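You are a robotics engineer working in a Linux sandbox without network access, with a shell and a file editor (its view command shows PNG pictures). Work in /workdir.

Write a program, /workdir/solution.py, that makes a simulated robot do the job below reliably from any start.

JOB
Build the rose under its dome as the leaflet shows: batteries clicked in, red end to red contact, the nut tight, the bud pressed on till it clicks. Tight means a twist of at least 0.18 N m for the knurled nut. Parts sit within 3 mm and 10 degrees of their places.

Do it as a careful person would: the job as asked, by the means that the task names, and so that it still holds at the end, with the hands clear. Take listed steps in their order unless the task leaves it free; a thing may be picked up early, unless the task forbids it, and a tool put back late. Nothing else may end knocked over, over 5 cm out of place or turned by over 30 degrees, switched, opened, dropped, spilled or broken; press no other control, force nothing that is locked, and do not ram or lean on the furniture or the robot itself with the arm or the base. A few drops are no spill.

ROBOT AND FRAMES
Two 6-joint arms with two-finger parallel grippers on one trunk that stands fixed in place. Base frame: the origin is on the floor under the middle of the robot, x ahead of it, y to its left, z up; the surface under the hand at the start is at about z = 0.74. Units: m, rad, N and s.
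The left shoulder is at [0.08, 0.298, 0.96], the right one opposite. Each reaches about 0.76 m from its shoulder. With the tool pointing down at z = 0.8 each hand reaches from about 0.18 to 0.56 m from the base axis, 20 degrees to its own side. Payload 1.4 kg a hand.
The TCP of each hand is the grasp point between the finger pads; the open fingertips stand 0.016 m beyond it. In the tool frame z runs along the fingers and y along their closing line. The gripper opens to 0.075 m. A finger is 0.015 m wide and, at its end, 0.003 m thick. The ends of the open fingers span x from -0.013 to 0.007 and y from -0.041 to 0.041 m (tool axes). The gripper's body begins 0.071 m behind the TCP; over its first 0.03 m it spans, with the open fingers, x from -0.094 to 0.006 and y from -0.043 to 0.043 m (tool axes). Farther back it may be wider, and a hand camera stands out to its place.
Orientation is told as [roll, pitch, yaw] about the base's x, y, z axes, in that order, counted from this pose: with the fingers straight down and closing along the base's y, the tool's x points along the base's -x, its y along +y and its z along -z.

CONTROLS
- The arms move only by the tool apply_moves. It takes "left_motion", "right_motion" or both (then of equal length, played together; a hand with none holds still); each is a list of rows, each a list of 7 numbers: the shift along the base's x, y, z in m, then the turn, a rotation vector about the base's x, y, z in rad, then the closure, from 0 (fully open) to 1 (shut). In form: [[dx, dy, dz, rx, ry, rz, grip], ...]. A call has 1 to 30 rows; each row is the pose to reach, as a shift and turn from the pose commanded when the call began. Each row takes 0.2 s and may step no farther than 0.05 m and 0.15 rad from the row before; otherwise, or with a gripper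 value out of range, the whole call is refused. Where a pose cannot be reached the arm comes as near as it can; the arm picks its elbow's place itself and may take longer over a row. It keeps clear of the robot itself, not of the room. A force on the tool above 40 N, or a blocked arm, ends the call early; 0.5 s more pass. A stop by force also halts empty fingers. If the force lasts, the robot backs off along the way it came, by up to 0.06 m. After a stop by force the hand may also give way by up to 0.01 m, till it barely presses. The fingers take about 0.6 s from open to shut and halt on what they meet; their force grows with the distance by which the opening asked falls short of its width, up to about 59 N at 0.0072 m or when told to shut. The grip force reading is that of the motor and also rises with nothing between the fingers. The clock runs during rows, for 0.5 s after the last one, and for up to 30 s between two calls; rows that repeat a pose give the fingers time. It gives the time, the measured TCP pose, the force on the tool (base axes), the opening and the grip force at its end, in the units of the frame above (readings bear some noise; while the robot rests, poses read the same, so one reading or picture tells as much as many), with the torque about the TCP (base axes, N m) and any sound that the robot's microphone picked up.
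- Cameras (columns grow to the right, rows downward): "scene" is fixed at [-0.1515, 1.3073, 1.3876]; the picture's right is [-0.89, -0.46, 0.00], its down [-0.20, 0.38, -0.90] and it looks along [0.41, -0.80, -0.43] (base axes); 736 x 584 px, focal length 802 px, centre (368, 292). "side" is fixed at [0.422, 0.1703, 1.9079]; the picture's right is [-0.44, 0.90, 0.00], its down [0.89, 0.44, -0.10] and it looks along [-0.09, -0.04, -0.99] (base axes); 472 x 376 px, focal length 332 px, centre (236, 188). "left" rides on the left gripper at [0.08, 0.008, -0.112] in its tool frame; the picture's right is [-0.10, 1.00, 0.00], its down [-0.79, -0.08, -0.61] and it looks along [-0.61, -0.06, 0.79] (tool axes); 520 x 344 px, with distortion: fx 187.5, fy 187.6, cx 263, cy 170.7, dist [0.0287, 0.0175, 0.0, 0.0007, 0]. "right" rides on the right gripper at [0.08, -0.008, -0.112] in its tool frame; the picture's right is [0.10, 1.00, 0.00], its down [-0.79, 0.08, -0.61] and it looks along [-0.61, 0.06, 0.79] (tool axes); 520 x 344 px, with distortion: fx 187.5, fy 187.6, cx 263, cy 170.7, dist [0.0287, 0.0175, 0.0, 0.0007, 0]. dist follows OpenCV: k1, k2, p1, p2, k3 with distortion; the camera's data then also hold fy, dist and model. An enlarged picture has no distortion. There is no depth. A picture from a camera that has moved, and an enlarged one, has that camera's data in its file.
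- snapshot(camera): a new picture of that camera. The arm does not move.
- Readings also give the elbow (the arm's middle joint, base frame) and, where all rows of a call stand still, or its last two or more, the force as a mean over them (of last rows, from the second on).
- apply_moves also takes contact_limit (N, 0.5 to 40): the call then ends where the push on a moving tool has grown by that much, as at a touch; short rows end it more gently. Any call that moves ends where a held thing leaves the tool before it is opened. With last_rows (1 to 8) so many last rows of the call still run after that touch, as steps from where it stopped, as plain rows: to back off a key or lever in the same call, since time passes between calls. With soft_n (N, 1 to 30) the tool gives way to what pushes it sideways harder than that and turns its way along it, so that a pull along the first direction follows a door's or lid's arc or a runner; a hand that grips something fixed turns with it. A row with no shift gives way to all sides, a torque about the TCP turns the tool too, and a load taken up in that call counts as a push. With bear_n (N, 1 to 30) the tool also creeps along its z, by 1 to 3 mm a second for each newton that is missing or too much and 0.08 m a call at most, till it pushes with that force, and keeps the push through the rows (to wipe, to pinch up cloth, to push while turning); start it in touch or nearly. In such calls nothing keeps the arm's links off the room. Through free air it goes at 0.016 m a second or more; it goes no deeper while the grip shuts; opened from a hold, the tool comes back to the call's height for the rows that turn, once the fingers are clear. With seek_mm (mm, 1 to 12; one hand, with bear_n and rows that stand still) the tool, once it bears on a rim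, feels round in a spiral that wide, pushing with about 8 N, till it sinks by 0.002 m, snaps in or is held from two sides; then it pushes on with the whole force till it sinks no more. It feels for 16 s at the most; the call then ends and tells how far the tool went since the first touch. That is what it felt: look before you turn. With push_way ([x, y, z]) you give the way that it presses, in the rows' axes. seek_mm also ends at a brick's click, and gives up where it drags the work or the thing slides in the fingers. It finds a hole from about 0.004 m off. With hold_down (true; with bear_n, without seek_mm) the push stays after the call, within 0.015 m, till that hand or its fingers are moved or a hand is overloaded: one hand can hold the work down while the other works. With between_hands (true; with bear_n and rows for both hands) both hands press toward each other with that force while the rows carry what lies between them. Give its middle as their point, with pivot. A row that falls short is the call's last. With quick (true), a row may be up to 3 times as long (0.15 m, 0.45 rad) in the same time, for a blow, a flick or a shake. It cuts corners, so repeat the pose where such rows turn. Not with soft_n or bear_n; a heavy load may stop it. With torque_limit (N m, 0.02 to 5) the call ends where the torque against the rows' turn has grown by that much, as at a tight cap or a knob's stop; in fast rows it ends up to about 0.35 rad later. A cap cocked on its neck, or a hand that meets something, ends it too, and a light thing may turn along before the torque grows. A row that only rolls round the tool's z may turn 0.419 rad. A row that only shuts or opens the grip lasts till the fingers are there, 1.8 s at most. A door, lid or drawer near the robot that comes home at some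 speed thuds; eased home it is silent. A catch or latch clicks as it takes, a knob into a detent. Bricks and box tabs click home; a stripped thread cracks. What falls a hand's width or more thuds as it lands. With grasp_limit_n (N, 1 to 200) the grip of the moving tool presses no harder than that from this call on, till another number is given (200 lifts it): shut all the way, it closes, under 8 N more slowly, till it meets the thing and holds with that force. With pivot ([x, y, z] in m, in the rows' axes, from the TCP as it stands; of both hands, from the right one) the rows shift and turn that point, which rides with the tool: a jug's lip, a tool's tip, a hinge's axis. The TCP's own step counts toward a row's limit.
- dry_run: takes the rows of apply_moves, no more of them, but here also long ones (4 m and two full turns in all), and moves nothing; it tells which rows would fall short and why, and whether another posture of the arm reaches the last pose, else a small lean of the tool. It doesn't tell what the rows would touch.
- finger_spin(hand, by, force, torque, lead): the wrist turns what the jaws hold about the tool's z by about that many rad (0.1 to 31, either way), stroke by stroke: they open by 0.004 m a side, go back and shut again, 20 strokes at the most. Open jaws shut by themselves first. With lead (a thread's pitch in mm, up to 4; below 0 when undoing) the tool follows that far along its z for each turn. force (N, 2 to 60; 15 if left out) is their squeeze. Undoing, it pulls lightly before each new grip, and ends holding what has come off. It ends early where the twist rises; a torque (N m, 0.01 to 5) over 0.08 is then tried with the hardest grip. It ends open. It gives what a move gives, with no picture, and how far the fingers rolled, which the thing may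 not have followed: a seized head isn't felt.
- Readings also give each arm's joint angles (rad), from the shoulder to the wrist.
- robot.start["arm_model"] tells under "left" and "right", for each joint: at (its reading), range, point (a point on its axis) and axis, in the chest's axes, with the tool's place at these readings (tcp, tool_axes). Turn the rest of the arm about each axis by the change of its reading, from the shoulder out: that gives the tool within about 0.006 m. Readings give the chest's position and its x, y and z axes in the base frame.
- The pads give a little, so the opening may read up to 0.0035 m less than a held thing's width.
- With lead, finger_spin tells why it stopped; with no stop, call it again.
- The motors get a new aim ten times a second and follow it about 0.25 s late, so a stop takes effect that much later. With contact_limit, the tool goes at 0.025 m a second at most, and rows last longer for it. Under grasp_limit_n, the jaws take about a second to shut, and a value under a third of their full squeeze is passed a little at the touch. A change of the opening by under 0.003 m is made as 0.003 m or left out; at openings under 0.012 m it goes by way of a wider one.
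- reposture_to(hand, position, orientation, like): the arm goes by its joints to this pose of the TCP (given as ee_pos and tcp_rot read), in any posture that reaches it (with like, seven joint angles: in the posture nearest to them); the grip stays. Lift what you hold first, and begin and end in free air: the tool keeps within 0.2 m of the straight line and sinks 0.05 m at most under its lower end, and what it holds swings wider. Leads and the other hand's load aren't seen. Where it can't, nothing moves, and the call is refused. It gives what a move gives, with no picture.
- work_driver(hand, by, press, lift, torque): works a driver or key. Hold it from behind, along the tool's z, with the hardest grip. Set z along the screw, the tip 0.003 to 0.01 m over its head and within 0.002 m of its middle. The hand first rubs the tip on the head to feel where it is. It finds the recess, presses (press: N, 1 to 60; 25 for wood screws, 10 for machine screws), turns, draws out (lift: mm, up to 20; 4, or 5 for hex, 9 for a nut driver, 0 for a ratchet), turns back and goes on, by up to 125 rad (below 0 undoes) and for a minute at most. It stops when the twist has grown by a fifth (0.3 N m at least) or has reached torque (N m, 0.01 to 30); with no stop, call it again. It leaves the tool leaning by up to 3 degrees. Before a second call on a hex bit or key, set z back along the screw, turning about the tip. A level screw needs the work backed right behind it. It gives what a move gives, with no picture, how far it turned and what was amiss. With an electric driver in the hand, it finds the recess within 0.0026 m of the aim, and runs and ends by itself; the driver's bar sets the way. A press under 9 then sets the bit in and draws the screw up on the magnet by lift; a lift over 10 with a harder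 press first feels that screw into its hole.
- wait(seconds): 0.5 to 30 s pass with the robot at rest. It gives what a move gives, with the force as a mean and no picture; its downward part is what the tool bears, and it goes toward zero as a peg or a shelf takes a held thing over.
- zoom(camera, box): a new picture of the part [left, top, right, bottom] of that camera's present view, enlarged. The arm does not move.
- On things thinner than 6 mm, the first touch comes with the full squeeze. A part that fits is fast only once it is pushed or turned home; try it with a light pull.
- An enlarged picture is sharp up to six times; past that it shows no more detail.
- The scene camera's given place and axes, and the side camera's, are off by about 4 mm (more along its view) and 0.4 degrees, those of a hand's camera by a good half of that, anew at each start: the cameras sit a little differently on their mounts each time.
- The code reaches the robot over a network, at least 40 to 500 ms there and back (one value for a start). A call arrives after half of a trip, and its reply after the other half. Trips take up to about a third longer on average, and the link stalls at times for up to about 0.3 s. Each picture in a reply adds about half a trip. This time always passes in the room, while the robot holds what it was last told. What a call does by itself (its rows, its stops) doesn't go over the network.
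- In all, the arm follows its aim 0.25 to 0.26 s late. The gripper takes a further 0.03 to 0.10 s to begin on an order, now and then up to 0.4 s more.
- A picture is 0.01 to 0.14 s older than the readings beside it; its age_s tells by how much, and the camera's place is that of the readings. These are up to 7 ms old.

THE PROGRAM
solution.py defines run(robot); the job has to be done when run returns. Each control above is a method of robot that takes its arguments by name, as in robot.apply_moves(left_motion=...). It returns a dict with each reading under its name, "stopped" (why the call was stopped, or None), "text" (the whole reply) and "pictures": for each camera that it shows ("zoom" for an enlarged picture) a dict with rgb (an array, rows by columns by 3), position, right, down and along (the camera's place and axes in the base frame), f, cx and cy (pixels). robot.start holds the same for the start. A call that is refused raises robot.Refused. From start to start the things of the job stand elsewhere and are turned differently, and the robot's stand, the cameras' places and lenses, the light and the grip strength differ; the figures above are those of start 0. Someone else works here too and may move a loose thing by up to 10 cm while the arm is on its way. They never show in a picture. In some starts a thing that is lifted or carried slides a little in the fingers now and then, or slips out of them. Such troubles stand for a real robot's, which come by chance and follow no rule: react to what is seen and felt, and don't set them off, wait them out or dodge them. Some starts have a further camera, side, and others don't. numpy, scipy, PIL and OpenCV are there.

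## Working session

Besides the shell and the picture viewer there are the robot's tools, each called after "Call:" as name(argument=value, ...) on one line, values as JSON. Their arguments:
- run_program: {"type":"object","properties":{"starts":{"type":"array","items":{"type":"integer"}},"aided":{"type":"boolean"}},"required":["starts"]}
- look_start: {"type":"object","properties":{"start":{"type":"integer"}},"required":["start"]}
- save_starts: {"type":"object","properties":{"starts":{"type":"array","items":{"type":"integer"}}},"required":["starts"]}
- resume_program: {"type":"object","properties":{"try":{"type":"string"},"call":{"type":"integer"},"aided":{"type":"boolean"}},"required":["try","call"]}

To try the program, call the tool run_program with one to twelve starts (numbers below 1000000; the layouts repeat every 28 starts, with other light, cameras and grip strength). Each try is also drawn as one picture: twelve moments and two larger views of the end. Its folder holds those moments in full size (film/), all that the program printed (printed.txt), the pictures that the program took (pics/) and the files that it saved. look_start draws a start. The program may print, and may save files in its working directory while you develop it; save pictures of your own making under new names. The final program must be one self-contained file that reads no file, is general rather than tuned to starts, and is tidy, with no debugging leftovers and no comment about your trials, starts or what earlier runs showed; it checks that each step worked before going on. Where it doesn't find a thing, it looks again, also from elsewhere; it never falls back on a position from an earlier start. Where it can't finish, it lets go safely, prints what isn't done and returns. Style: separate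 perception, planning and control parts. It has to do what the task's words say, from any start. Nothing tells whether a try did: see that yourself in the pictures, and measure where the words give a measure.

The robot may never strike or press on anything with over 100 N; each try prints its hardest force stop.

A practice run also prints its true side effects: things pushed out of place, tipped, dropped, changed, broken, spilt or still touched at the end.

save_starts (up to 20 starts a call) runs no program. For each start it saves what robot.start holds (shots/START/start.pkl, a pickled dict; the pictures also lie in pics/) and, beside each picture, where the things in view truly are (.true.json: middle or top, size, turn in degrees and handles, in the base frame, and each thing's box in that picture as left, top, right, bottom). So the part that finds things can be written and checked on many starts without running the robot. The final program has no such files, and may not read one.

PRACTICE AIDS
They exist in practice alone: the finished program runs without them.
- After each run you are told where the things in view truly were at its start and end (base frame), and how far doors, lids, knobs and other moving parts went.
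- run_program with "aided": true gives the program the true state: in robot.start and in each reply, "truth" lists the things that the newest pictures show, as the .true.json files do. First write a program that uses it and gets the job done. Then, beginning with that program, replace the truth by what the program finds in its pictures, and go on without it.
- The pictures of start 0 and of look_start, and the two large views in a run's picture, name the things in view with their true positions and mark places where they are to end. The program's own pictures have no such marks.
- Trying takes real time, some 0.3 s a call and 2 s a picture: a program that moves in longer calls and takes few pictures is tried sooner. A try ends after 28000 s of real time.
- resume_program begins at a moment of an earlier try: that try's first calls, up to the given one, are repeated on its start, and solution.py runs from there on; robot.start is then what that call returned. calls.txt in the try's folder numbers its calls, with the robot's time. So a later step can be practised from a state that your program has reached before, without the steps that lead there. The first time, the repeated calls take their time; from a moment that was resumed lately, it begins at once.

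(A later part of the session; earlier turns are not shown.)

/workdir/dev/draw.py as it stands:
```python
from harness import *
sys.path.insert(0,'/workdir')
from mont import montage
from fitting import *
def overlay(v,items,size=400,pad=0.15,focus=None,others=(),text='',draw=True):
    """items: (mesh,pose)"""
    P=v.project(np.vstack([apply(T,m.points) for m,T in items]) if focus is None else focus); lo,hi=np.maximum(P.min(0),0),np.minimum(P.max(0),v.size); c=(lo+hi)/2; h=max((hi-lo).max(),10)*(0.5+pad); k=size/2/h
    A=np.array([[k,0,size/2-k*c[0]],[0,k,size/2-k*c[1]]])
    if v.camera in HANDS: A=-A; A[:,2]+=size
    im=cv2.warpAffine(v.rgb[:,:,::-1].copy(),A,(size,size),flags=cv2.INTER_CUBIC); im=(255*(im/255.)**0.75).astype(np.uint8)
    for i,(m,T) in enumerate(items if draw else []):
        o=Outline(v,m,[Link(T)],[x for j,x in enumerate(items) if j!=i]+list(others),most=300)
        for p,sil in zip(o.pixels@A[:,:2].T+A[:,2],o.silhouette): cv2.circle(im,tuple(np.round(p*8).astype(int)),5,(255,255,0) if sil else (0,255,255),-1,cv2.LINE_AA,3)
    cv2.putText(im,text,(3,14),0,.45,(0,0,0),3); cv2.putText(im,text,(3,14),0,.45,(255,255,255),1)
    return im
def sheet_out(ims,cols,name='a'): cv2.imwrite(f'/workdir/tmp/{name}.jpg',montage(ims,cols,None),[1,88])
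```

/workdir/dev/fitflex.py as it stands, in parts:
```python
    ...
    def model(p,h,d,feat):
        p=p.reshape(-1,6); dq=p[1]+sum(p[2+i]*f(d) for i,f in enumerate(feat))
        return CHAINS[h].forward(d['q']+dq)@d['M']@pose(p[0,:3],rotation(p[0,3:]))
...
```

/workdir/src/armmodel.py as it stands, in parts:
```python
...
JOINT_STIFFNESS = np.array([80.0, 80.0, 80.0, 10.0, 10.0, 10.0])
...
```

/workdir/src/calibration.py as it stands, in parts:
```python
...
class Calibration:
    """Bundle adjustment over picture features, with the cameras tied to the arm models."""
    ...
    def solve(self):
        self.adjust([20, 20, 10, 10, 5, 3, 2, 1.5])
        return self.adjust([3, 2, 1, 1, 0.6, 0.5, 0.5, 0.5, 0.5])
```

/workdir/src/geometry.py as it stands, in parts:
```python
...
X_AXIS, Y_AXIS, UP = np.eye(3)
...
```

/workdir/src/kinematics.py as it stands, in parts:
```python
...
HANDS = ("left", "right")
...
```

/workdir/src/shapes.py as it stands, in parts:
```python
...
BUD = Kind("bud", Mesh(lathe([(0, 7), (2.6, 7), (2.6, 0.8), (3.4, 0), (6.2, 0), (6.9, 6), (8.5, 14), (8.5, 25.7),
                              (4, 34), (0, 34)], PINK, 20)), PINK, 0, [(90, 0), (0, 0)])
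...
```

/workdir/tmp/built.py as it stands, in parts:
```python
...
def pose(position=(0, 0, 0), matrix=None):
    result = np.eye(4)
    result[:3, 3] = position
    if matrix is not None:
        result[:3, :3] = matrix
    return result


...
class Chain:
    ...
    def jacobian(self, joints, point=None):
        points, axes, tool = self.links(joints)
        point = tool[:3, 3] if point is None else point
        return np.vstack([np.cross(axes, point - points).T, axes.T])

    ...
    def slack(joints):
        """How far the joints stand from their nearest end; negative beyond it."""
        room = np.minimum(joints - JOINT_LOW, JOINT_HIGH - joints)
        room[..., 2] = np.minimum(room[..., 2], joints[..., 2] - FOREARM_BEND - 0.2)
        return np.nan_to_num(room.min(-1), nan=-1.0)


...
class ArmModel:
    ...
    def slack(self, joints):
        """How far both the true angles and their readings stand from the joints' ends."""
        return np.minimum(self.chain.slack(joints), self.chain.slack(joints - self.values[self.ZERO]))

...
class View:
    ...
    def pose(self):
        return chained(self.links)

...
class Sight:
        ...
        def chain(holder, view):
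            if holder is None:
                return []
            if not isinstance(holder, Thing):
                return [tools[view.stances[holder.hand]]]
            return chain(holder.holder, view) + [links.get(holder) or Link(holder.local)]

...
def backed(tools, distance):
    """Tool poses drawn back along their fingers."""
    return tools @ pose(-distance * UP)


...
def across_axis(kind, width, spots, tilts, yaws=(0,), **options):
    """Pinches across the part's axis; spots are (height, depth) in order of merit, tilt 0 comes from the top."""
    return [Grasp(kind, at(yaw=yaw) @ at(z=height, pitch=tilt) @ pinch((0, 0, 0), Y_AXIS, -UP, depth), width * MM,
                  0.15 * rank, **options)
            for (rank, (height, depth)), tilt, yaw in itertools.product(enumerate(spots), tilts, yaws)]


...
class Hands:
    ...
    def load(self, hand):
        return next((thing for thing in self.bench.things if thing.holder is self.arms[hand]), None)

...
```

```bash
cd /workdir/dev; export OMP_NUM_THREADS=1; ls ../shots/0/pics; cat > t.py <<'E'
from draw import *
import json
from planner import *
from calibration import *
M=Calibration().arms
def give(model,q):
    J=model.chain.jacobian(q); return np.linalg.norm((J@(J[:3].T@(-16*UP)/JOINT_STIFFNESS))[:3])
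for L in range(28):
    T=None
    for f in glob.glob(f'/workdir/shots/{L}/pics/*.true.json'):
        d=json.load(open(f)); d=d if isinstance(d,list) else d.get('things',d)
        for t in d:
            if 'base' in t['name'] and 'cover' not in t['name']: T=t
    p=np.array(T.get('middle') or T.get('top'))
    out=[]
    for h in HANDS:
        best=[]
        for tilt in range(-70,71,5):
            tools=pose((p[0],p[1],.74+.137))@BUD.turns@across_axis(BUD,17,[(25.5,3)],[tilt])[0].pose
            q=M[h].solve(tools); ok=(M[h].slack(q)>.06)&(M[h].slack(M[h].solve(backed(tools,.03)))>.06)
            best+=[(give(M[h],x),tilt) for x in q[ok]]
        out.append('%s %s'%(h[0],'%3.0f tilt %d'%(min(best)[0]*1e3,abs(min(best)[1])) if best else '-'))
    print(L,p[:2].round(3),out)
E
python3 t.py
```

```text
000_left.json
000_left.png
000_left.true.json
000_right.json
000_right.png
000_right.true.json
000_scene.json
000_scene.png
000_scene.true.json
000_side.json
000_side.png
000_side.true.jsonTraceback (most recent call last):
  File "/workdir/dev/t.py", line 19, in <module>
    tools=pose((p[0],p[1],.74+.137))@BUD.turns@across_axis(BUD,17,[(25.5,3)],[tilt])[0].pose
                ~^^^
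IndexError: too many indices for array: array is 0-dimensional, but 1 were indexed
```

```bash
cd /workdir/dev; export OMP_NUM_THREADS=1; head -c 700 ../shots/0/pics/000_scene.true.json; echo; sed -i "s/p=np.array(T.get('middle') or T.get('top'))/p=np.array([v for k,v in T.items() if isinstance(v,list) and len(v)==3][0])/" t.py; python3 t.py
```

```text
{"time_s": 0.0, "things": [{"name": "dome base", "centre": [0.435, 0.11, 0.767], "size": [0.152, 0.152, 0.054], "yaw": -95.0, "tilt": 0, "foot_top_z": [0.74, 0.794], "box": [345, 270, 428, 322]}, {"name": "battery cover", "centre": [0.331, -0.187, 0.747], "size": [0.112, 0.112, 0.014], "yaw": 110.0, "tilt": 0, "foot_top_z": [0.74, 0.754], "box": [466, 246, 521, 269]}, {"name": "rose stem", "centre": [0.445, 0.286, 0.799], "size": [0.006, 0.006, 0.112], "yaw": -89.0, "tilt": 0, "foot_top_z": [0.743, 0.855], "box": [330, 281, 337, 337]}, {"name": "rose leaf", "centre": [0.224, 0.495, 0.745], "size": [0.057, 0.03, 0.022], "yaw": -115.0, "tilt": 24, "foot_top_z": [0.722, 0.768], "box": [382, 432
0 [0.435 0.11 ] ['l  44 tilt 5', 'r  89 tilt 25']
1 [ 0.536 -0.24 ] ['l 197 tilt 70', 'r  56 tilt 10']
2 [ 0.461 -0.224] ['l 141 tilt 70', 'r  42 tilt 5']
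3 [ 0.598 -0.074] ['l 142 tilt 65', 'r 105 tilt 35']
4 [ 0.439 -0.213] ['l 133 tilt 65', 'r  39 tilt 5']
5 [ 0.361 -0.223] ['l 118 tilt 45', 'r  28 tilt 0']
6 [ 0.482 -0.109] ['l 107 tilt 40', 'r  53 tilt 10']
7 [0.526 0.089] ['l  69 tilt 20', 'r 118 tilt 55']
8 [ 0.475 -0.146] ['l 119 tilt 60', 'r  47 tilt 5']
9 [ 0.546 -0.33 ] ['l -', 'r  60 tilt 15']
10 [ 0.448 -0.207] ['l 134 tilt 65', 'r  40 tilt 5']
11 [ 0.465 -0.126] ['l 107 tilt 40', 'r  47 tilt 5']
12 [ 0.518 -0.293] ['l -', 'r  53 tilt 10']
13 [ 0.476 -0.084] ['l  96 tilt 35', 'r  54 tilt 10']
14 [ 0.465 -0.181] ['l 129 tilt 65', 'r  44 tilt 5']
15 [ 0.463 -0.162] ['l 121 tilt 50', 'r  44 tilt 5']
16 [ 0.495 -0.214] ['l 160 tilt 65', 'r  47 tilt 5']
17 [ 0.456 -0.109] ['l  97 tilt 30', 'r  47 tilt 5']
18 [ 0.481 -0.203] ['l 144 tilt 70', 'r  45 tilt 5']
19 [ 0.461 -0.204] ['l 136 tilt 70', 'r  42 tilt 5']
20 [0.476 0.084] ['l  54 tilt 10', 'r  96 tilt 35']
21 [ 0.369 -0.202] ['l 109 tilt 35', 'r  30 tilt 0']
22 [ 0.418 -0.209] ['l 125 tilt 60', 'r  36 tilt 5']
23 [0.467 0.007] ['l  64 tilt 15', 'r  68 tilt 20']
24 [ 0.469 -0.15 ] ['l 118 tilt 70', 'r  46 tilt 5']
25 [ 0.458 -0.109] ['l  97 tilt 30', 'r  47 tilt 5']
26 [ 0.512 -0.344] ['l -', 'r  52 tilt 10']
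27 [ 0.472 -0.209] ['l 142 tilt 70', 'r  44 tilt 5']
```

```bash
cd /workdir; sed -n '/===== cover/,$p' runs/033_start33/notes.txt | cut -c1-150 | head -70; cat src/fitting.py
```

```text
[180] ===== cover t=208
[181] PLAN nut right 0.2 2.0 w 31.0 None
[185] before pick nut 0.81 d[0.5 -1.5 2.5 1deg] ri/sc
[186] at grasp [-0.7 1.9 0.2] elbow 2.52
[187] shut 29.5 58.7
[190] hold nut 0.80 d[0.1 -0.5 0.0 0deg] ri/le
[190] seat 0.0 1.4 0.0
[195] aim nut 0.82 d[-0.2 0.1 0.3 0deg] base 0.73 d[-0.1 -0.3 0.3 0deg] ri/sc/le
[195] hover [ 2.8 -1.4 14.8]
[199] aim nut 0.81 d[-0.0 0.0 0.0 0deg] base 0.73 d[-0.2 -0.0 0.2 0deg] ri/sc/le
[199] hover [ 0.2 0.3 14.7]
[201] lowered [0. 0. 0.] [ 0.3 -0.3 12.4] [0.4 0.5 4.5] 9.4
[206] raw [-0.1 0. 4.7]
[206] CHECK nut 0.81 d[-0.1 0.0 0.2 0deg] base 0.74 d[-0.5 -0.1 0.2 0deg] [-0.1 0. 0. ] 0 ri/sc/le
[206] stroke right 255.0 21.0
[210] nut nut 0.78 d[-0.1 0.1 -0.1 0deg] base 0.69 d[0.2 -1.1 0.1 0deg] [-0.2 0.2 49.2] ri/sc
[214] idle 0.01 0.01 0.03
[218] swung 255 twist 0.01
[223] nut nut 0.72 d[0.1 0.0 -0.9 0deg] base 0.64 d[0.2 -3.0 0.1 0deg] [-0.2 0.2 48.3] ri/sc
[228] swung 255 twist 0.00
[233] nut nut 0.18 d[0.1 0.0 4.4 1deg] base 0.13 d[-1.0 -1.5 -0.0 0deg] [-0. 0.2 52.7] ri/sc
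[233] TROUBLE the nut is not seen on its post
[237] raw [3. 3.4 1.1]
[237] CHECK nut 0.75 d[-2.2 -1.5 1.4 15deg] base 0.24 d[2.7 -1.8 0.0 2deg] [3. 3.4 0. ] 1 le/ri/sc
[252] raw [ 6.3 4.3 -1.7]
[252] CHECK nut 0.58 d[-0.9 -0.2 0.6 15deg] base 0.20 d[0.9 -1.2 -0.2 1deg] [ 6.3 4.3 -1.7] 2 le/le/ri/ri/sc/si
[252] TROUBLE it is not in its seat
[253] PLAN nut right 0.3 14.1 w 31.0 None
[256] before pick nut 0.76 d[-0.7 -0.8 2.6 2deg] ri/sc
[257] at grasp [ 0.5 -1.5 0.6] elbow 1.88
[258] shut 29.5 58.3
[261] hold nut 0.66 d[-1.7 -0.5 0.7 4deg] ri/sc
[261] seat 0.0 19.1 0.0
[266] aim nut 0.63 d[-0.1 0.3 0.3 3deg] base 0.12 d[-2.8 2.2 0.1 1deg] ri/sc/si
[267] TROUBLE the base is not where it was
[270] hold nut 0.68 d[0.5 0.0 -0.5 2deg] ri/sc
[271] moved base 659.1 254.1
[280] refit base 0.09
[280] refit cradle 0.35
[280] refit stem 0.92
[280] refit petal 0.78
[280] refit small ring 0.72
[280] refit leaf 0.61
[280] found cradle 1.00 [ 350.2 -372.1 747.7] 1.0
[280] seat 0.0 17.2 0.0
[285] aim nut 0.64 d[-0.7 0.2 1.1 2deg] base 0.11 d[-1.6 0.9 -0.1 1deg] ri/sc/si
[286] TROUBLE the base is not where it was
[289] hold nut 0.68 d[-0.0 -0.0 0.1 1deg] ri/sc
[299] refit stem 0.91
[299] refit petal 0.77
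[299] refit small ring 0.7
[299] refit leaf 0.69
[299] refit cradle 0.66
[299] refit base 0.09
[299] seat 0.0 16.5 0.0
[304] aim nut 0.63 d[-0.9 0.1 1.4 1deg] base 0.11 d[-4.1 2.2 -0.1 1deg] ri/sc/si
[305] TROUBLE the base is not where it was
[308] hold nut 0.68 d[-0.1 -0.0 0.1 1deg] ri/sc
[318] refit stem 0.91
[318] refit petal 0.8
[318] refit small ring 0.74
[318] refit leaf 0.65
[318] refit cradle 0.61
[318] refit base 0.1
[318] seat 0.0 15.9 0.0
[323] aim nut 0.65 d[-0.4 0.1 0.7 1deg] base 0.12 d[-3.8 2.2 -0.1 2deg] ri/sc/si
[324] TROUBLE the base is not where it was
[327] hold nut 0.68 d[-0.1 -0.0 0.3 1deg] ri/sc
[337] refit stem 0.92
[337] refit petal 0.79
import cv2
import numpy as np
from geometry import *
from meshes import *
from colours import *
from views import *

# ----------------------------------------------------------------------------
# Fitting the poses of meshes to the edges in pictures.
# ----------------------------------------------------------------------------
# A silhouette may show about this much wider or narrower all round than the mesh is.
SWELLING = 0.15 * MM


def first_hits(placed, rays):
    """Inverse depth and colour of what these rays meet; placed holds (mesh, pose in the camera's frame)."""
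    low, high = rays[:, :2].min(0), rays[:, :2].max(0)
    corners, colours = [np.zeros((0, 3, 3))], [np.zeros(0, int)]
    for mesh, transform in placed:
        points = apply(transform, mesh.points)
        flat = points[:, :2] / np.maximum(points[:, 2:], 1e-4)
        beyond = np.packbits(np.hstack([flat < low, flat > high, points[:, 2:] < 0.01]), axis=1)[:, 0]
        shown = np.bitwise_and.reduce(beyond[mesh.faces], 1) == 0
        shown &= (mesh.normals @ inverse(transform)[:3, 3] > mesh.offsets + 1e-7) & (mesh.areas > 2e-8)
        corners.append(points[mesh.faces[shown]])
        colours.append(mesh.colours[shown])
    corners, colours = np.concatenate(corners), np.concatenate(colours)
    if not len(corners):
        return np.zeros(len(rays)), np.full(len(rays), UNKNOWN)
    sides = np.cross(corners[:, [1, 2, 0]], corners[:, [2, 0, 1]])
    sides /= (sides[:, 0] * corners[:, 0]).sum(1)[:, None, None]
    rays = rays.astype(np.float32)
    within = np.minimum.reduce([rays @ sides[:, i].T.astype(np.float32) for i in range(3)]) >= 0
    nearness = (rays @ sides.sum(1).T.astype(np.float32)) * within
    best = nearness.argmax(1)
    nearest = nearness[np.arange(len(rays)), best]
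    return nearest, np.where(nearest > 0, colours[best], UNKNOWN)


class Outline:
    """Points on the edges that a mesh shows in a view, and the picture's edges found across them."""

    STEPS = np.arange(-15, 16)

    def __init__(self, view, mesh, links, others=(), most=260):
        self.view, self.mesh, self.links = view, mesh, links
        placed = self.placement()
        edges, faces, silhouette = mesh.outline(inverse(placed)[:3, 3])
        ends = apply(placed, mesh.points)[edges]
        flat = view.pixels(ends)
        lengths = np.linalg.norm(flat[:, 1] - flat[:, 0], axis=1) * (ends[..., 2].min(1) > 0.02)
        lengths = np.minimum(lengths, view.size[0]) * (flat.max(1) > 0).all(1) * (flat.min(1) < view.size).all(1)
        total = np.cumsum(np.r_[0, lengths])
        marks = np.arange(0.5, total[-1], max(3, total[-1] / (2 * most)))
        which = np.searchsorted(total, marks) - 1
        share = ((marks - total[which]) / lengths[which])[:, None]
        way = unit(flat[which, 1] - flat[which, 0])
        normals = np.stack([-way[:, 1], way[:, 0]], 1)
        local = ends[which, 0] * (1 - share) + ends[which, 1] * share
        pixels = view.pixels(local)
        kept = np.flatnonzero(view.inside(pixels, 3))
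        beyond = np.zeros(0, int)
        if len(kept):
            rays = local[kept] / local[kept, 2:]
            rays[:, :2] += normals[kept] * 0.1 / view.focal
            back = inverse(view.pose)
            nearness, beyond = first_hits([(mesh, placed)] + [(other, back @ at) for other, at in others], rays)
            seen = nearness * (local[kept, 2] - 0.5 * MM) < 1
            kept, beyond = kept[seen], beyond[seen]
        which = which[kept]
        self.edges, self.share = edges[which], share[kept]
        self.points, self.pixels, self.normals = apply(inverse(placed), local[kept]), pixels[kept], normals[kept]
        self.colours, self.beyond, self.silhouette = mesh.colours[faces[which]], beyond, silhouette[which]
        self.scale = view.focal / np.median(local[kept, 2]) if len(kept) else 1.0
        self.matched = np.zeros(len(kept))

    def placement(self):
        return inverse(self.view.pose) @ chained(self.links)

    def search(self, reach):
        """Looks for edges within this reach, in metres, of each point."""
        self.step = max(1.0, reach * self.scale / 11)
        spots = self.pixels[:, None] + self.normals[:, None] * (self.STEPS * self.step)[:, None]
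        colours = self.view.sample(spots, self.step)
        slope = np.zeros(colours.shape[:2], np.float32)
        slope[:, 1:-1] = np.linalg.norm(colours[:, 2:] - colours[:, :-2], axis=2)
        before, here, after = slope[:, 2:-4], slope[:, 3:-3], slope[:, 4:-2]
        peak = (here > before) & (here >= after) & self.view.inside(spots[:, 3:-3], 1)
        self.offsets = (self.STEPS[3:-3] + peak * (after - before) / (4 * here - 2 * before - 2 * after + 1e-6)) * self.step
        shares = self.view.palette(colours)
        own = shares[np.arange(len(shares)), :, self.colours]
        inner, outer = np.maximum(own[:, :-6], own[:, 1:-5]), np.minimum(own[:, 6:], own[:, 5:-1])
        alike = (self.beyond == self.colours)[:, None]
        fitting = np.where(alike, 0.5 * inner * outer + 0.05, (0.1 + 0.9 * inner) * (1 - 0.85 * outer))
        fitting[self.colours == GLASS] = 0.5
        self.strengths = peak * here ** 2 / (here ** 2 + 14 ** 2) * fitting

    def measure(self, width):
        """Misses in pixels, their weights, and their slopes by the points in the camera's frame."""
        local = apply(self.placement(), self.points)
        moved = ((self.view.pixels(local) - self.pixels) * self.normals).sum(1)
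        width = max(width * self.scale, 0.8 * self.step)
        gaps = self.offsets - moved[:, None]
        chances = self.strengths * np.exp(-0.5 * (gaps / width) ** 2)
        total = chances.sum(1)
        self.matched = total / (total + 0.08)
        noise = max(0.5 * width, 0.6, 0.15 * MM * self.scale) * max(1.0, np.sqrt(self.matched.sum() / 25))
        slopes = np.column_stack([self.normals, -(self.normals * local[:, :2]).sum(1) / local[:, 2]])
        return ((chances * gaps).sum(1) / (total + 1e-9), self.matched / noise ** 2,
                slopes * self.view.focal / local[:, 2:])

    def rows(self, width):
        """Misses, weights, and their slopes by the twist of each link that bears on them."""
        misses, weights, slopes = self.measure(width)
        slopes = slopes @ self.placement()[:3, :3]
        by_body = np.hstack([slopes, np.cross(self.points, slopes)])
        back, columns = inverse(chained(self.links)), {}
        for sign, links in ((1, self.links), (-1, self.view.links)):
            for index, link in enumerate(links):
                if link.covariance is not None:
                    columns[link] = columns.get(link, 0) + sign * by_body @ adjoint(back @ chained(links[:index + 1]))
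        return misses, weights, columns


class Fit:
    """Moves the links of bodies and cameras until the bodies' outlines lie on the pictures' edges."""

    def __init__(self, sightings, scenery=lambda view: ()):
        self.sightings, self.scenery = sightings, scenery
        self.links = list({link: None for view, _, links in sightings for link in (*view.links, *links)
                           if link.covariance is not None})
        self.blocks = {link: slice(6 * index, 6 * index + 6) for index, link in enumerate(self.links)}
        self.outlines = []

    def trace(self, reach):
        self.outlines = []
        for view, mesh, links in self.sightings:
            others = [(other, chained(chain)) for seen_in, other, chain in self.sightings
                      if seen_in is view and (other is not mesh or chain is not links)]
            outline = Outline(view, mesh, links, others + list(self.scenery(view)))
            if len(outline.points) >= 4:
                outline.search(reach)
                self.outlines.append(outline)

    def normal_equations(self, width):
        size = 6 * len(self.links)
        information, pull = np.zeros((size, size)), np.zeros(size)
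        for link, block in self.blocks.items():
            information[block, block] = np.linalg.inv(link.covariance + 1e-12 * np.eye(6))
            pull[block] = -information[block, block] @ difference(inverse(link.expected) @ link.pose, np.eye(4))
        for outline in self.outlines:
            misses, weights, columns = outline.rows(width)
            slopes = np.hstack(list(columns.values()))
            where = np.r_[tuple(self.blocks[link] for link in columns)]
            swelling = weights * outline.silhouette
            shared = slopes.T @ swelling / (swelling.sum() + (SWELLING * outline.scale) ** -2)
            information[np.ix_(where, where)] += (slopes.T * weights) @ slopes - np.outer(shared, slopes.T @ swelling)
            pull[where] += slopes.T @ (weights * misses) - shared * (swelling @ misses)
        return information, pull

    def solve(self, reaches):
        """Searches within each of these reaches in turn."""
        for reach in reaches:
            self.trace(reach)
            for width in np.array([0.6, 0.45, 0.33, 0.25]) * reach:
                information, pull = self.normal_equations(width)
                step = np.linalg.solve(information, pull)
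                for link, block in self.blocks.items():
                    link.pose = link.pose @ nudged(np.eye(4), step[block])
        self.covariance = np.linalg.inv(information)
        for link, block in self.blocks.items():
            link.posterior = self.covariance[block, block]
        return self

    def agreement(self, link):
        """Share of the silhouette points of a link's body that lie on an edge, and their number."""
        matched = np.concatenate([[]] + [outline.matched[outline.beyond != outline.colours]
                                         for outline in self.outlines if outline.links[-1] is link])
        return (matched.mean() if len(matched) else 0.0), len(matched)
```

```bash
cd /workdir; cat src/bench.py; sed -n 1,245p src/spotting.py
```

```text
import itertools
import cv2
import numpy as np
from geometry import *
from shapes import *
from fitting import *
from spotting import *

# ----------------------------------------------------------------------------
# What lies where on the bench.
# ----------------------------------------------------------------------------
BENCH_LOW, BENCH_HIGH = (0.14, -0.76), (0.88, 0.92)
ROUND, SLIGHT, ANY = [0], np.arange(-45, 46, 3) * DEG, np.arange(0, 180, 5) * DEG
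# kind, its colours, the height at which they are looked for, the yaws to try
FLAT_THINGS = [(BASE, [BROWN, DARK, BRASS], 22, ROUND), (COVER, [GREEN], 4, ROUND), (TRAY, [RED], 12, ANY),
               (NEAR_BOARD, [WOOD], 12, SLIGHT), (FAR_BOARD, [WOOD], 12, SLIGHT), (CRADLE, [WOOD], 12, ANY)]
SMALL_PARTS = {RED: [BATTERY, PETAL, LARGE_RING, SMALL_RING], GREEN: [LEAF, CALYX], PINK: [BUD], BRASS: [NUT]}
PART_HEIGHTS, BASE_LEVELS = [4, 12, 22, 34], [12, 32, 115]
UPRIGHT = [kind for kind, *_ in FLAT_THINGS] + [DOME]
SURE = 0.66


class Thing:
    """Something on the bench, in a hand or on another thing; agreement is how well pictures bore its outline out.

    A part that is built in has a place: where it belongs in the base's frame, and may have been heard to click.
    The failures are the tool poses at which picking it up has not worked.
    """

    place, clicked, failures = np.eye(4), False, ()

    def __init__(self, kind, transform, agreement=1.0):
        self.kind, self.holder, self.local, self.agreement = kind, None, transform, agreement

    @property
    def pose(self):
        return self.local if self.holder is None else self.holder.pose @ self.local

    @pose.setter
    def pose(self, transform):
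        self.local = transform if self.holder is None else inverse(self.holder.pose) @ transform

    def put_on(self, holder, transform):
        self.holder = holder
        self.pose = transform

    @property
    def shape(self):
        return self.kind.mesh, self.pose

    @property
    def points(self):
        return apply(self.pose, self.kind.mesh.points)

    @property
    def middle(self):
        return apply(self.pose, self.kind.mesh.middle)

    @property
    def top(self):
        points = self.points
        return points[points[:, 2] > points[:, 2].max() - 2 * MM].mean(0) * (1, 1, 0) + points[:, 2].max() * UP


def upright_link(transform):
    return Link(transform, spread([10 * MM, 10 * MM, 0.2 * MM], [1e-3, 1e-3, 10 * DEG]))


class Bench:
    """The table top and the things found on it."""

    def __init__(self):
        self.things, self.corners = [], None

    def of(self, kind):
        return [thing for thing in self.things if thing.kind is kind]

    def lacks(self, kind):
        return len(self.of(kind)) < kind.count

    def scenery(self, spot, *without):
        """The shapes that may hide, or show behind, something at this spot."""
        return [thing.shape for thing in self.things if thing not in without
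                and np.linalg.norm(thing.middle - spot) < thing.kind.mesh.radius + 0.15]

    def free_cells(self, chart, kinds):
        """The cells over the table that nothing of these kinds covers."""
        free = chart.under(self.corners)
        for thing in self.things:
            if thing.kind in kinds:
                free &= ~chart.under(thing.points, 16 * MM if thing.kind is TRAY else 4 * MM)
        return free

    def find_table(self, chart):
        bare = cv2.morphologyEx(np.uint8(chart.shares([TABLE], [0]) > 0.5), cv2.MORPH_OPEN, np.ones((3, 3), np.uint8))
        _, labels, sizes, _ = cv2.connectedComponentsWithStats(bare)
        cells = chart.grid[labels == 1 + sizes[1:, cv2.CC_STAT_AREA].argmax()]
        self.corners = cv2.convexHull(np.float32(cells[:, :2]))[:, 0]

    def find_leaflet(self, features, views):
        """The leaning plane that holds most of the picture features, and the white stretch of it."""
        features = features[(features[:, 2] > TABLE_HEIGHT + 0.03) & (abs(features[:, 1]) < 0.65)]
        planes = np.array([at(yaw=yaw, pitch=30) for yaw in range(-60, 61)])
        depths = planes[:, :3, 0] @ (features - TABLE_HEIGHT * UP).T
        counts = (abs(depths[:, :, None] - depths[:, None]) < 4 * MM).sum(2)
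        if counts.max(initial=0) >= 10:
            index, point = np.unravel_index(counts.argmax(), counts.shape)
            heading = at(yaw=index - 60)
            edge = pose(TABLE_HEIGHT * UP) @ heading @ pose([depths[index, point] / np.cos(30 * DEG), 0, 0])
            along = np.arange(-1, 1, 5 * MM)
            sheet_points = np.stack(np.meshgrid([0], along, np.arange(0.01, 0.29, 0.01)), -1)[:, 0]
            white = votes(views, apply(edge @ at(pitch=30), sheet_points))[..., WHITE].mean(1)
            middle = along[np.convolve(white, np.ones(86), "same").argmax()]
            self.things.append(Thing(LEAFLET, edge @ pose([0, middle, 0])))

    def find_flat_things(self, chart):
        """Gives the pose of the table that these things stand on, against where it should be."""
        found = []
        for kind, colours, height, yaws in FLAT_THINGS:
            if self.lacks(kind):
                shares = chart.shares(colours, [height]) * self.free_cells(chart, [thing.kind for thing in self.things])
                transform, score = chart.footprint(kind, shares, yaws)
                if score > 0.3:
                    found.append(Thing(kind, transform))
                    self.things.append(found[-1])
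        if not found:
            return np.eye(4)
        boards = self.of(NEAR_BOARD) + self.of(FAR_BOARD)
        for board, transform in zip(boards, sorted((board.pose for board in boards), key=lambda pose: pose[0, 3])):
            board.pose = transform
        centre = pose([0.45, 0, TABLE_HEIGHT])
        table = Link(centre, spread([1e-5, 1e-5, 5 * MM], [0.01, 0.01, 1e-5]))
        chains = {thing: [table, upright_link(inverse(centre) @ thing.pose)] for thing in found}
        Fit([(view, thing.kind.mesh, links) for thing, links in chains.items()
             for view in best_views(chart.views, thing.middle, thing.kind.mesh.radius / 2, 7)],
            lambda view: view.robot).solve([9 * MM, 5 * MM, 2.5 * MM, 1.5 * MM])
        for thing, links in chains.items():
            thing.pose = centre @ links[1].pose
        return table.pose @ inverse(centre)

    def find_tall_things(self, chart):
        """The dome is told by its knob, and the stem by its top."""
        for kind, heights, foot in ((DOME, [174], 0), (STEM, [60, 90], 3)):
            if self.lacks(kind):
                shares = np.mean([chart.shares([kind.colour], [height]) for height in heights], 0)
                spot, share = chart.peak(cv2.GaussianBlur(shares, (0, 0), 0.7) * self.free_cells(chart, [LEAFLET, BASE, COVER]))
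                top = spot + heights[-1] * MM * UP
                views = best_views(chart.views, top, 0.03, 7)
                links = [upright_link(pose(spot + foot * MM * UP))]
                fit = Fit([(view, kind.mesh, links) for view in views], lambda view: self.scenery(spot) + view.robot)
                if share > 0.2 and fit.solve([5 * MM, 2.5 * MM, 1.5 * MM]).agreement(links[0])[0] > 0.2:
                    self.things.append(Thing(kind, links[0].pose))

    def identify(self, spot, kinds, views):
        """The thing of one of these kinds that suits this spot best, or None."""
        scenery = self.scenery(spot)
        views = best_views(views, spot + 15 * MM * UP, 0.04, 6, scenery)
        guesses = {kind: likely_poses(kind, spot, views, scenery) for kind in kinds if len(views) >= 2}
        tried = []
        for count in (3, 10):
            for kind, poses in guesses.items():
                for guess in itertools.islice(poses, count):
                    transform, agreement = fit_part(kind, guess, views, scenery)
                    agreement -= 40 * max(0, hovering(kind, transform, scenery) - 2.5 * MM)
                    agreement -= 0.04 * min(kind.unrest(transform), 2.5)
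                    tried.append(Thing(kind, grounded(kind, transform), agreement))
            tried.sort(key=lambda thing: -thing.agreement)
            if not tried or tried[0].agreement > SURE:
                break
            guesses = {thing.kind: guesses[thing.kind] for thing in tried[:5]}
        tried and print(spot[:2], [(t.kind.name, round(float(t.agreement), 2)) for t in tried[:5]])  # dev
        return tried[0] if tried and tried[0].agreement > 0.42 else None

    def drop_unseen(self, views, low, high):
        """Fits the loose things on a stretch of the bench again, and strikes off those that the views do not bear out."""
        for thing in [thing for thing in self.things if thing.holder is None and thing.kind is not LEAFLET
                      and ((thing.middle[:2] > low) & (thing.middle[:2] < high)).all()]:
            scenery = self.scenery(thing.middle, thing)
            shown = best_views(views, thing.middle, min(thing.kind.mesh.radius, 0.04), 6, scenery)
            if len(shown) >= 2:
                links = [upright_link(thing.pose) if thing.kind in UPRIGHT else free_link(thing.kind, thing.pose, 3 * MM, 8 * DEG)]
                fit = Fit([(view, thing.kind.mesh, links) for view in shown], lambda view: scenery + view.robot)
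                agreement = fit.solve([4 * MM, 2.5 * MM, 1.5 * MM]).agreement(links[0])[0]
                print("refit", thing.kind.name, round(agreement, 2))  # dev
                if agreement > (0.25 if thing.kind is DOME else 0.42):
                    thing.pose = links[0].pose
                else:
                    self.things.remove(thing)

    def find_small_parts(self, chart):
        for colour, kinds in SMALL_PARTS.items():
            shares = cv2.GaussianBlur(chart.shares([colour], PART_HEIGHTS), (0, 0), 1)
            untried = np.ones(shares.shape, bool)
            while any(map(self.lacks, kinds)):
                rest = shares * self.free_cells(chart, [LEAFLET, BASE, COVER, TRAY, STEM, *kinds])
                spot, share = chart.peak(rest * untried * (cv2.blur(rest, (3, 3)) > 0.75 * rest))
                if share < 0.3:
                    break
                untried &= ~chart.under(spot[None], 16 * MM)
                thing = self.identify(spot, list(filter(self.lacks, kinds)), chart.views)
                self.things += [thing] if thing else []
            for doubtful in [thing for thing in self.things if thing.kind in kinds and thing.agreement < SURE]:
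                self.things.remove(doubtful)
                spot = np.r_[doubtful.middle[:2], TABLE_HEIGHT]
                self.things.append(self.identify(spot, list(filter(self.lacks, kinds)), chart.views) or doubtful)

    def find_on_base(self, kind, chart):
        """Looks for a part that has fallen into the base, onto it or into the flower."""
        built, found = [thing for thing in self.things if thing.holder in self.things], []
        for level in BASE_LEVELS:
            shares = chart.shares([kind.colour], [level + height for height in PART_HEIGHTS[:3]])
            shares = cv2.GaussianBlur(shares, (0, 0), 6 if kind is COVER else 1) * chart.under(self.of(BASE)[0].points)
            for thing in built:
                if thing.kind.colour == kind.colour and abs(thing.middle[2] - TABLE_HEIGHT - level * MM) < 0.03:
                    shares[chart.under(thing.points)] *= 0.6
            for _ in range(3):
                spot, share = chart.peak(shares)
                shares[chart.under(spot[None], 20 * MM)] = 0
                found += filter(None, [share > 0.3 and self.identify(spot + level * MM * UP, [kind], chart.views)])
        found = [thing for thing in found if all(np.linalg.norm(thing.middle - other.middle) > 6 * MM for other in self.of(kind))]
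        self.things += sorted(found, key=lambda thing: thing.agreement)[-1:]
from functools import lru_cache
import cv2
import numpy as np
from geometry import *
from meshes import *
from shapes import *
from views import *
from fitting import *

# ----------------------------------------------------------------------------
# Finding a part without knowing its pose: colour votes, then silhouettes, then edges.
# ----------------------------------------------------------------------------
TURNS = 20


def votes(views, points):
    """For each point, the share of the views that see each colour there."""
    flat = points.reshape(-1, 3)
    totals, weights = np.zeros((len(flat), TABLE + 1), np.float32), np.zeros(len(flat), np.float32)
    for view in views:
        local = apply(inverse(view.pose), flat)
        pixels = view.pixels(local)
        seen = np.flatnonzero(view.inside(pixels) & (local[:, 2] > 0.05))
        columns, rows = np.round(pixels[seen]).astype(int).T
        sharpness = np.minimum(view.focal * MM / np.linalg.norm(local[seen], axis=1), 1)
        weight = sharpness ** 2 * ~view.hidden[rows, columns]
        totals[seen] += view.palette(view.pyramid[0][rows, columns]) * weight[:, None]
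        weights[seen] += weight
    return (totals / (weights[:, None] + 0.3)).reshape(*points.shape[:-1], -1)


class Chart:
    """Colour votes over a stretch of the bench; rows run along x and columns along y."""

    CELL = 4 * MM

    def __init__(self, views, low, high):
        self.views, self.low, self.levels = views, np.array(low), {}
        self.grid = np.stack(np.meshgrid(*[np.arange(a, b, self.CELL) for a, b in zip(low, high)], [0], indexing="ij"),
                             -1)[:, :, 0]

    def shares(self, colours, heights):
        """The best vote for these colours at any of these heights, in millimetres, over the table."""
        for height in set(heights) - set(self.levels):
            self.levels[height] = votes(self.views, self.grid + (TABLE_HEIGHT + height * MM) * UP)
        return np.max([self.levels[height][..., colours].sum(-1) for height in heights], 0)

    def under(self, points, margin=0):
        """Which cells lie within the hull of these points, seen from above."""
        hull = cv2.convexHull(np.round((points[:, :2] - self.low)[:, ::-1] / self.CELL * 16).astype(np.int32))
        mask = cv2.fillConvexPoly(np.zeros(self.grid.shape[:2], np.uint8), hull, 1, shift=4)
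        return cv2.dilate(mask, np.ones((2 * int(round(margin / self.CELL)) + 1,) * 2, np.uint8)) > 0

    def peak(self, shares):
        cell = np.unravel_index(shares.argmax(), shares.shape)
        return self.grid[cell] + TABLE_HEIGHT * UP, shares[cell]

    def footprint(self, kind, shares, yaws):
        """The upright pose at which this kind's footprint best fits these votes, and how well."""
        size = int(kind.mesh.radius / self.CELL) + 6
        frame_chart = Chart([], [-size * self.CELL] * 2, [(size + 0.5) * self.CELL] * 2)
        found = []
        for yaw in yaws:
            points = apply(turn(UP, yaw), kind.mesh.points)
            inside = frame_chart.under(points)
            ring = frame_chart.under(points, 12 * MM) & ~inside
            kernel = np.float32(inside / inside.sum() - ring / ring.sum())
            spot, score = self.peak(cv2.filter2D(shares, -1, kernel, borderType=cv2.BORDER_CONSTANT))
            found.append((pose(spot) @ turn(UP, yaw), score))
        return max(found, key=lambda entry: entry[1])


def meets(view, points, scenery, depth=15 * MM):
    """Which points have some of the scenery this far or more before them, and the colour met on each line of sight."""
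    back = inverse(view.pose)
    local = apply(back, points)
    nearness, colours = first_hits([(mesh, back @ placed) for mesh, placed in scenery], local / local[:, 2:])
    return nearness * (local[:, 2] - depth) > 1, colours


def best_views(views, spot, radius, count, scenery=()):
    """Sharp, clear views of a spot from differing sides."""
    marks = spot + radius * np.array([X_AXIS, -X_AXIS, Y_AXIS, -Y_AXIS, UP / 2, UP * 0]) * 0.7
    ways = np.array([view.pose[:3, 3] - spot for view in views])
    worth = np.zeros(len(views))
    for index, view in enumerate(views):
        clear = view.shows(marks)
        if clear.any():
            clear &= ~meets(view, marks, scenery)[0]
            worth[index] = min(view.focal * MM / np.linalg.norm(ways[index]), 2) * clear.mean() ** 3
    ways = unit(ways)
    worth *= np.clip(ways[:, 2] * 2, 0.3, 1)
    chosen = []
    while len(chosen) < count and worth.max() > 0.05:
        chosen.append(worth.argmax())
        worth *= 1 - np.exp((ways @ ways[chosen[-1]] - 1) / 0.1)
    return [views[index] for index in chosen]


@lru_cache
def attitudes(kind):
    """The kind's mesh in every way that it may lie, with its middle at the origin."""
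    if kind.symmetry == 1:
        tilts = [(np.arccos(1 - (2 * k + 1) / 90) / DEG, 137.5 * k) for k in range(90)]
    else:
        tilts = [(pitch, 0) for pitch in range(0, 181, 15)]
    matrices = [rest[:3, :3] for rest in kind.rests] + [(at(pitch=pitch) @ at(yaw=spin))[:3, :3] for pitch, spin in tilts]
    return np.array([at(yaw=yaw) @ pose(matrix=matrix) @ pose(-kind.mesh.middle)
                     for matrix in matrices for yaw in np.arange(TURNS) * 360 / TURNS])


class Patch:
    """What a view shows round a spot, seen square on, with known things left out."""

    def __init__(self, view, spot, cell, half, colours, scenery):
        eye = view.pose[:3, 3]
        self.spot, self.cell, self.half, self.distance = spot, cell, half, np.linalg.norm(spot - eye)
        self.axes = frame(spot - eye, view.pose[:3, 1])
        side = 2 * half + 1
        steps = np.linspace(-half - 0.25, half + 0.25, 2 * side) * cell
        grid = spot + steps[:, None, None] * self.axes[:, 0] + steps[None, :, None] * self.axes[:, 1]
        chances = view.palette(view.sample(view.project(grid), cell / 2 * view.focal / self.distance))[..., colours]
        self.chances = chances.reshape(side, 2, side, 2, -1).mean((1, 3))
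        blocked, met = meets(view, grid[::4, ::4].reshape(-1, 3), scenery)
        blocked = (blocked | np.isin(met, colours)).reshape(half + 1, half + 1).repeat(2, 0).repeat(2, 1)
        self.open = view.shows(grid[::2, ::2]) & ~blocked[:side, :side]

    def cells(self, offsets):
        """The cells, from the middle one, of points at these offsets from the spot."""
        local = offsets @ self.axes.astype(np.float32)
        return np.rint(local[..., :2] / (self.cell * (1 + local[..., 2:] / self.distance))).astype(np.int32)

    def gains(self, clouds, channels, shifts, size):
        """How much colour each cloud of points explains at each shift, less what it claims wrongly."""
        side, count = 2 * size + 1, self.chances.shape[2]
        cells = np.clip(self.cells(clouds) + size, 0, side - 1)
        masks = np.zeros((len(clouds), count, side, side), np.float32)
        masks[np.arange(len(clouds))[:, None], channels, cells[..., 0], cells[..., 1]] = 1
        corners, which = np.unique(np.clip(self.cells(shifts) + self.half - size, 0, 2 * (self.half - size)),
                                   axis=0, return_inverse=True)
        evidence = np.float32((self.chances - 0.3) * self.open[..., None])
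        windows = np.lib.stride_tricks.sliding_window_view(evidence, (side, side), (0, 1))[corners[:, 0], corners[:, 1]]
        return (masks.reshape(len(clouds), -1) @ windows.reshape(len(corners), -1).T)[:, which.ravel()]


def surroundings(scenery, spot, radius):
    """Points on the scenery's surface near a spot."""
    points = np.vstack([np.zeros((0, 3))] + [apply(placed, mesh.scatter(4 * MM)[0]) for mesh, placed in scenery])
    return points[np.linalg.norm(points - spot, axis=1) < radius]


def hovering(kind, transform, scenery):
    """How far a part at this pose would hang in the air or sink into the table."""
    points = apply(transform, kind.mesh.scatter(4 * MM)[0])
    ground = surroundings(scenery, points.mean(0), kind.mesh.radius + 0.02)
    gap = np.linalg.norm(points[:, None] - ground, axis=2).min(initial=1) - 1.5 * MM
    lowest = points[:, 2].min() - TABLE_HEIGHT
    return max(min(lowest, gap), -lowest)


def grounded(kind, transform):
    """The pose raised out of the table if it sinks in."""
    return shifted(transform, UP * max(0, TABLE_HEIGHT - apply(transform, kind.mesh.points)[:, 2].min()))


def silhouette_gains(kind, lying, centre, shifts, views, scenery):
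    """How well the views' colours bear out each attitude with its middle at each shift from the centre."""
    mesh = kind.mesh
    cell = max(1.4 * MM, mesh.radius / 16)
    points, faces = mesh.scatter(cell * 0.9)
    colours, channels = np.unique(mesh.colours[faces], return_inverse=True)
    clouds, size = apply(lying, points).astype(np.float32), int(mesh.radius / cell) + 1
    half = size + int(np.linalg.norm(shifts, axis=1).max() / cell)
    return sum(Patch(view, centre, cell, half, colours, scenery).gains(clouds, channels, shifts, size) for view in views)


def ranked_poses(kind, lying, places, gains, least_turn):
    """The attitudes that differ by this angle or more, each at its best place, the best first."""
    best, places = gains.max(1), places[gains.argmax(1)]
    floor = max(0.7 * best.max(), 0)
    while best.max() > floor:
        index = best.argmax()
        yield shifted(lying[index], places[index])
        apart = turn_angles(lying, lying[index]) if kind.symmetry == 1 else np.arccos(
            np.clip(lying[:, :3, 2] @ lying[index, :3, 2], -1, 1))
        best[apart < least_turn] = -np.inf


def likely_poses(kind, spot, views, scenery):
    """The poses at rest on a level top near this spot whose silhouettes suit the views, the best first."""
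    lying = attitudes(kind)
    heights = -apply(lying, kind.mesh.points)[..., 2].min(1)
    centre = spot + heights.mean() * UP
    sideways = np.arange(-21, 22, 3) * MM
    levels = np.arange(heights.min() - MM, heights.max() + 19 * MM, 3 * MM)
    shifts = np.stack(np.meshgrid(sideways, sideways, levels - heights.mean()), -1).reshape(-1, 3)
    gains = silhouette_gains(kind, lying, centre, shifts, views, scenery)
    lift = shifts[:, 2] + heights.mean() - heights[:, None]
    ground = surroundings(scenery, centre, 0.05)
    near = np.linalg.norm((centre + shifts)[:, None, :2] - ground[:, :2], axis=2) < 0.4 * kind.mesh.radius
    props = (near * (ground[:, 2] - spot[2])).max(1, initial=0)
    gains[(lift < -3 * MM) | (lift > props + 3 * MM)] = -np.inf
    gains[:len(kind.rests) * TURNS] *= 1.08
    return ranked_poses(kind, lying, centre + shifts, gains, 25 * DEG)


def ball_grid(count):
    """The points of a cubic grid within the unit ball, so many steps from the middle to the rim."""
    points = np.stack(np.meshgrid(*[np.linspace(-1, 1, 2 * count + 1)] * 3), -1).reshape(-1, 3)
    return points[np.linalg.norm(points, axis=1) < 1.01]


def nearby_poses(kind, transform, views, scenery):
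    """The poses near this one whose silhouettes suit the views, the best first."""
    turns, shifts = ball_grid(4), ball_grid(8)
    turns = turns if kind.symmetry else turns[turns[:, 2] == 0]
    lying = np.array([pose(matrix=transform[:3, :3] @ rotation(44 * DEG * way)) @ pose(-kind.mesh.middle) for way in turns])
    centre = apply(transform, kind.mesh.middle)
    gains = silhouette_gains(kind, lying, centre, 16 * MM * shifts, views, scenery)
    gains *= 1 - 0.05 * ((turns ** 2).sum(1)[:, None] + (shifts ** 2).sum(1))
    return ranked_poses(kind, lying, centre + 16 * MM * shifts, gains, 14 * DEG)


def free_link(kind, transform, shift, angle):
    """A link for a loose part that turns about the part's middle; a round part gets no spin."""
    about = adjoint(pose(kind.mesh.middle))
    return Link(transform, about @ spread(shift, [angle, angle, angle if kind.symmetry else 1e-4]) @ about.T)


def fit_part(kind, transform, views, scenery, reaches=(4 * MM, 2.5 * MM, 1.5 * MM)):
    """The pose that fits the pictures' edges, and the share of the outline that does."""
    link = free_link(kind, transform, 6 * MM, 15 * DEG)
    links = [link]
    fit = Fit([(view, kind.mesh, links) for view in views], lambda view: scenery + view.robot).solve(reaches)
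    return link.pose, fit.agreement(link)[0]


def spun_to_marks(kind, transform, views):
    """The pose turned about its axis so that its marks of other colours lie where the views show them."""
    points, faces = kind.mesh.scatter(2 * MM)
    colours = kind.mesh.colours[faces]
    marked = (colours != kind.colour) & (kind.mesh.normals[faces, 2] > -0.5)
    poses = np.array([transform @ turn(UP, spin) for spin in np.arange(0, 2 * np.pi / kind.symmetry, 3 * DEG)])
    shares = votes(views, apply(poses, points[marked]))
    return poses[sum(shares[:, colours[marked] == colour, colour].mean(1) for colour in set(colours[marked])).argmax()]
```

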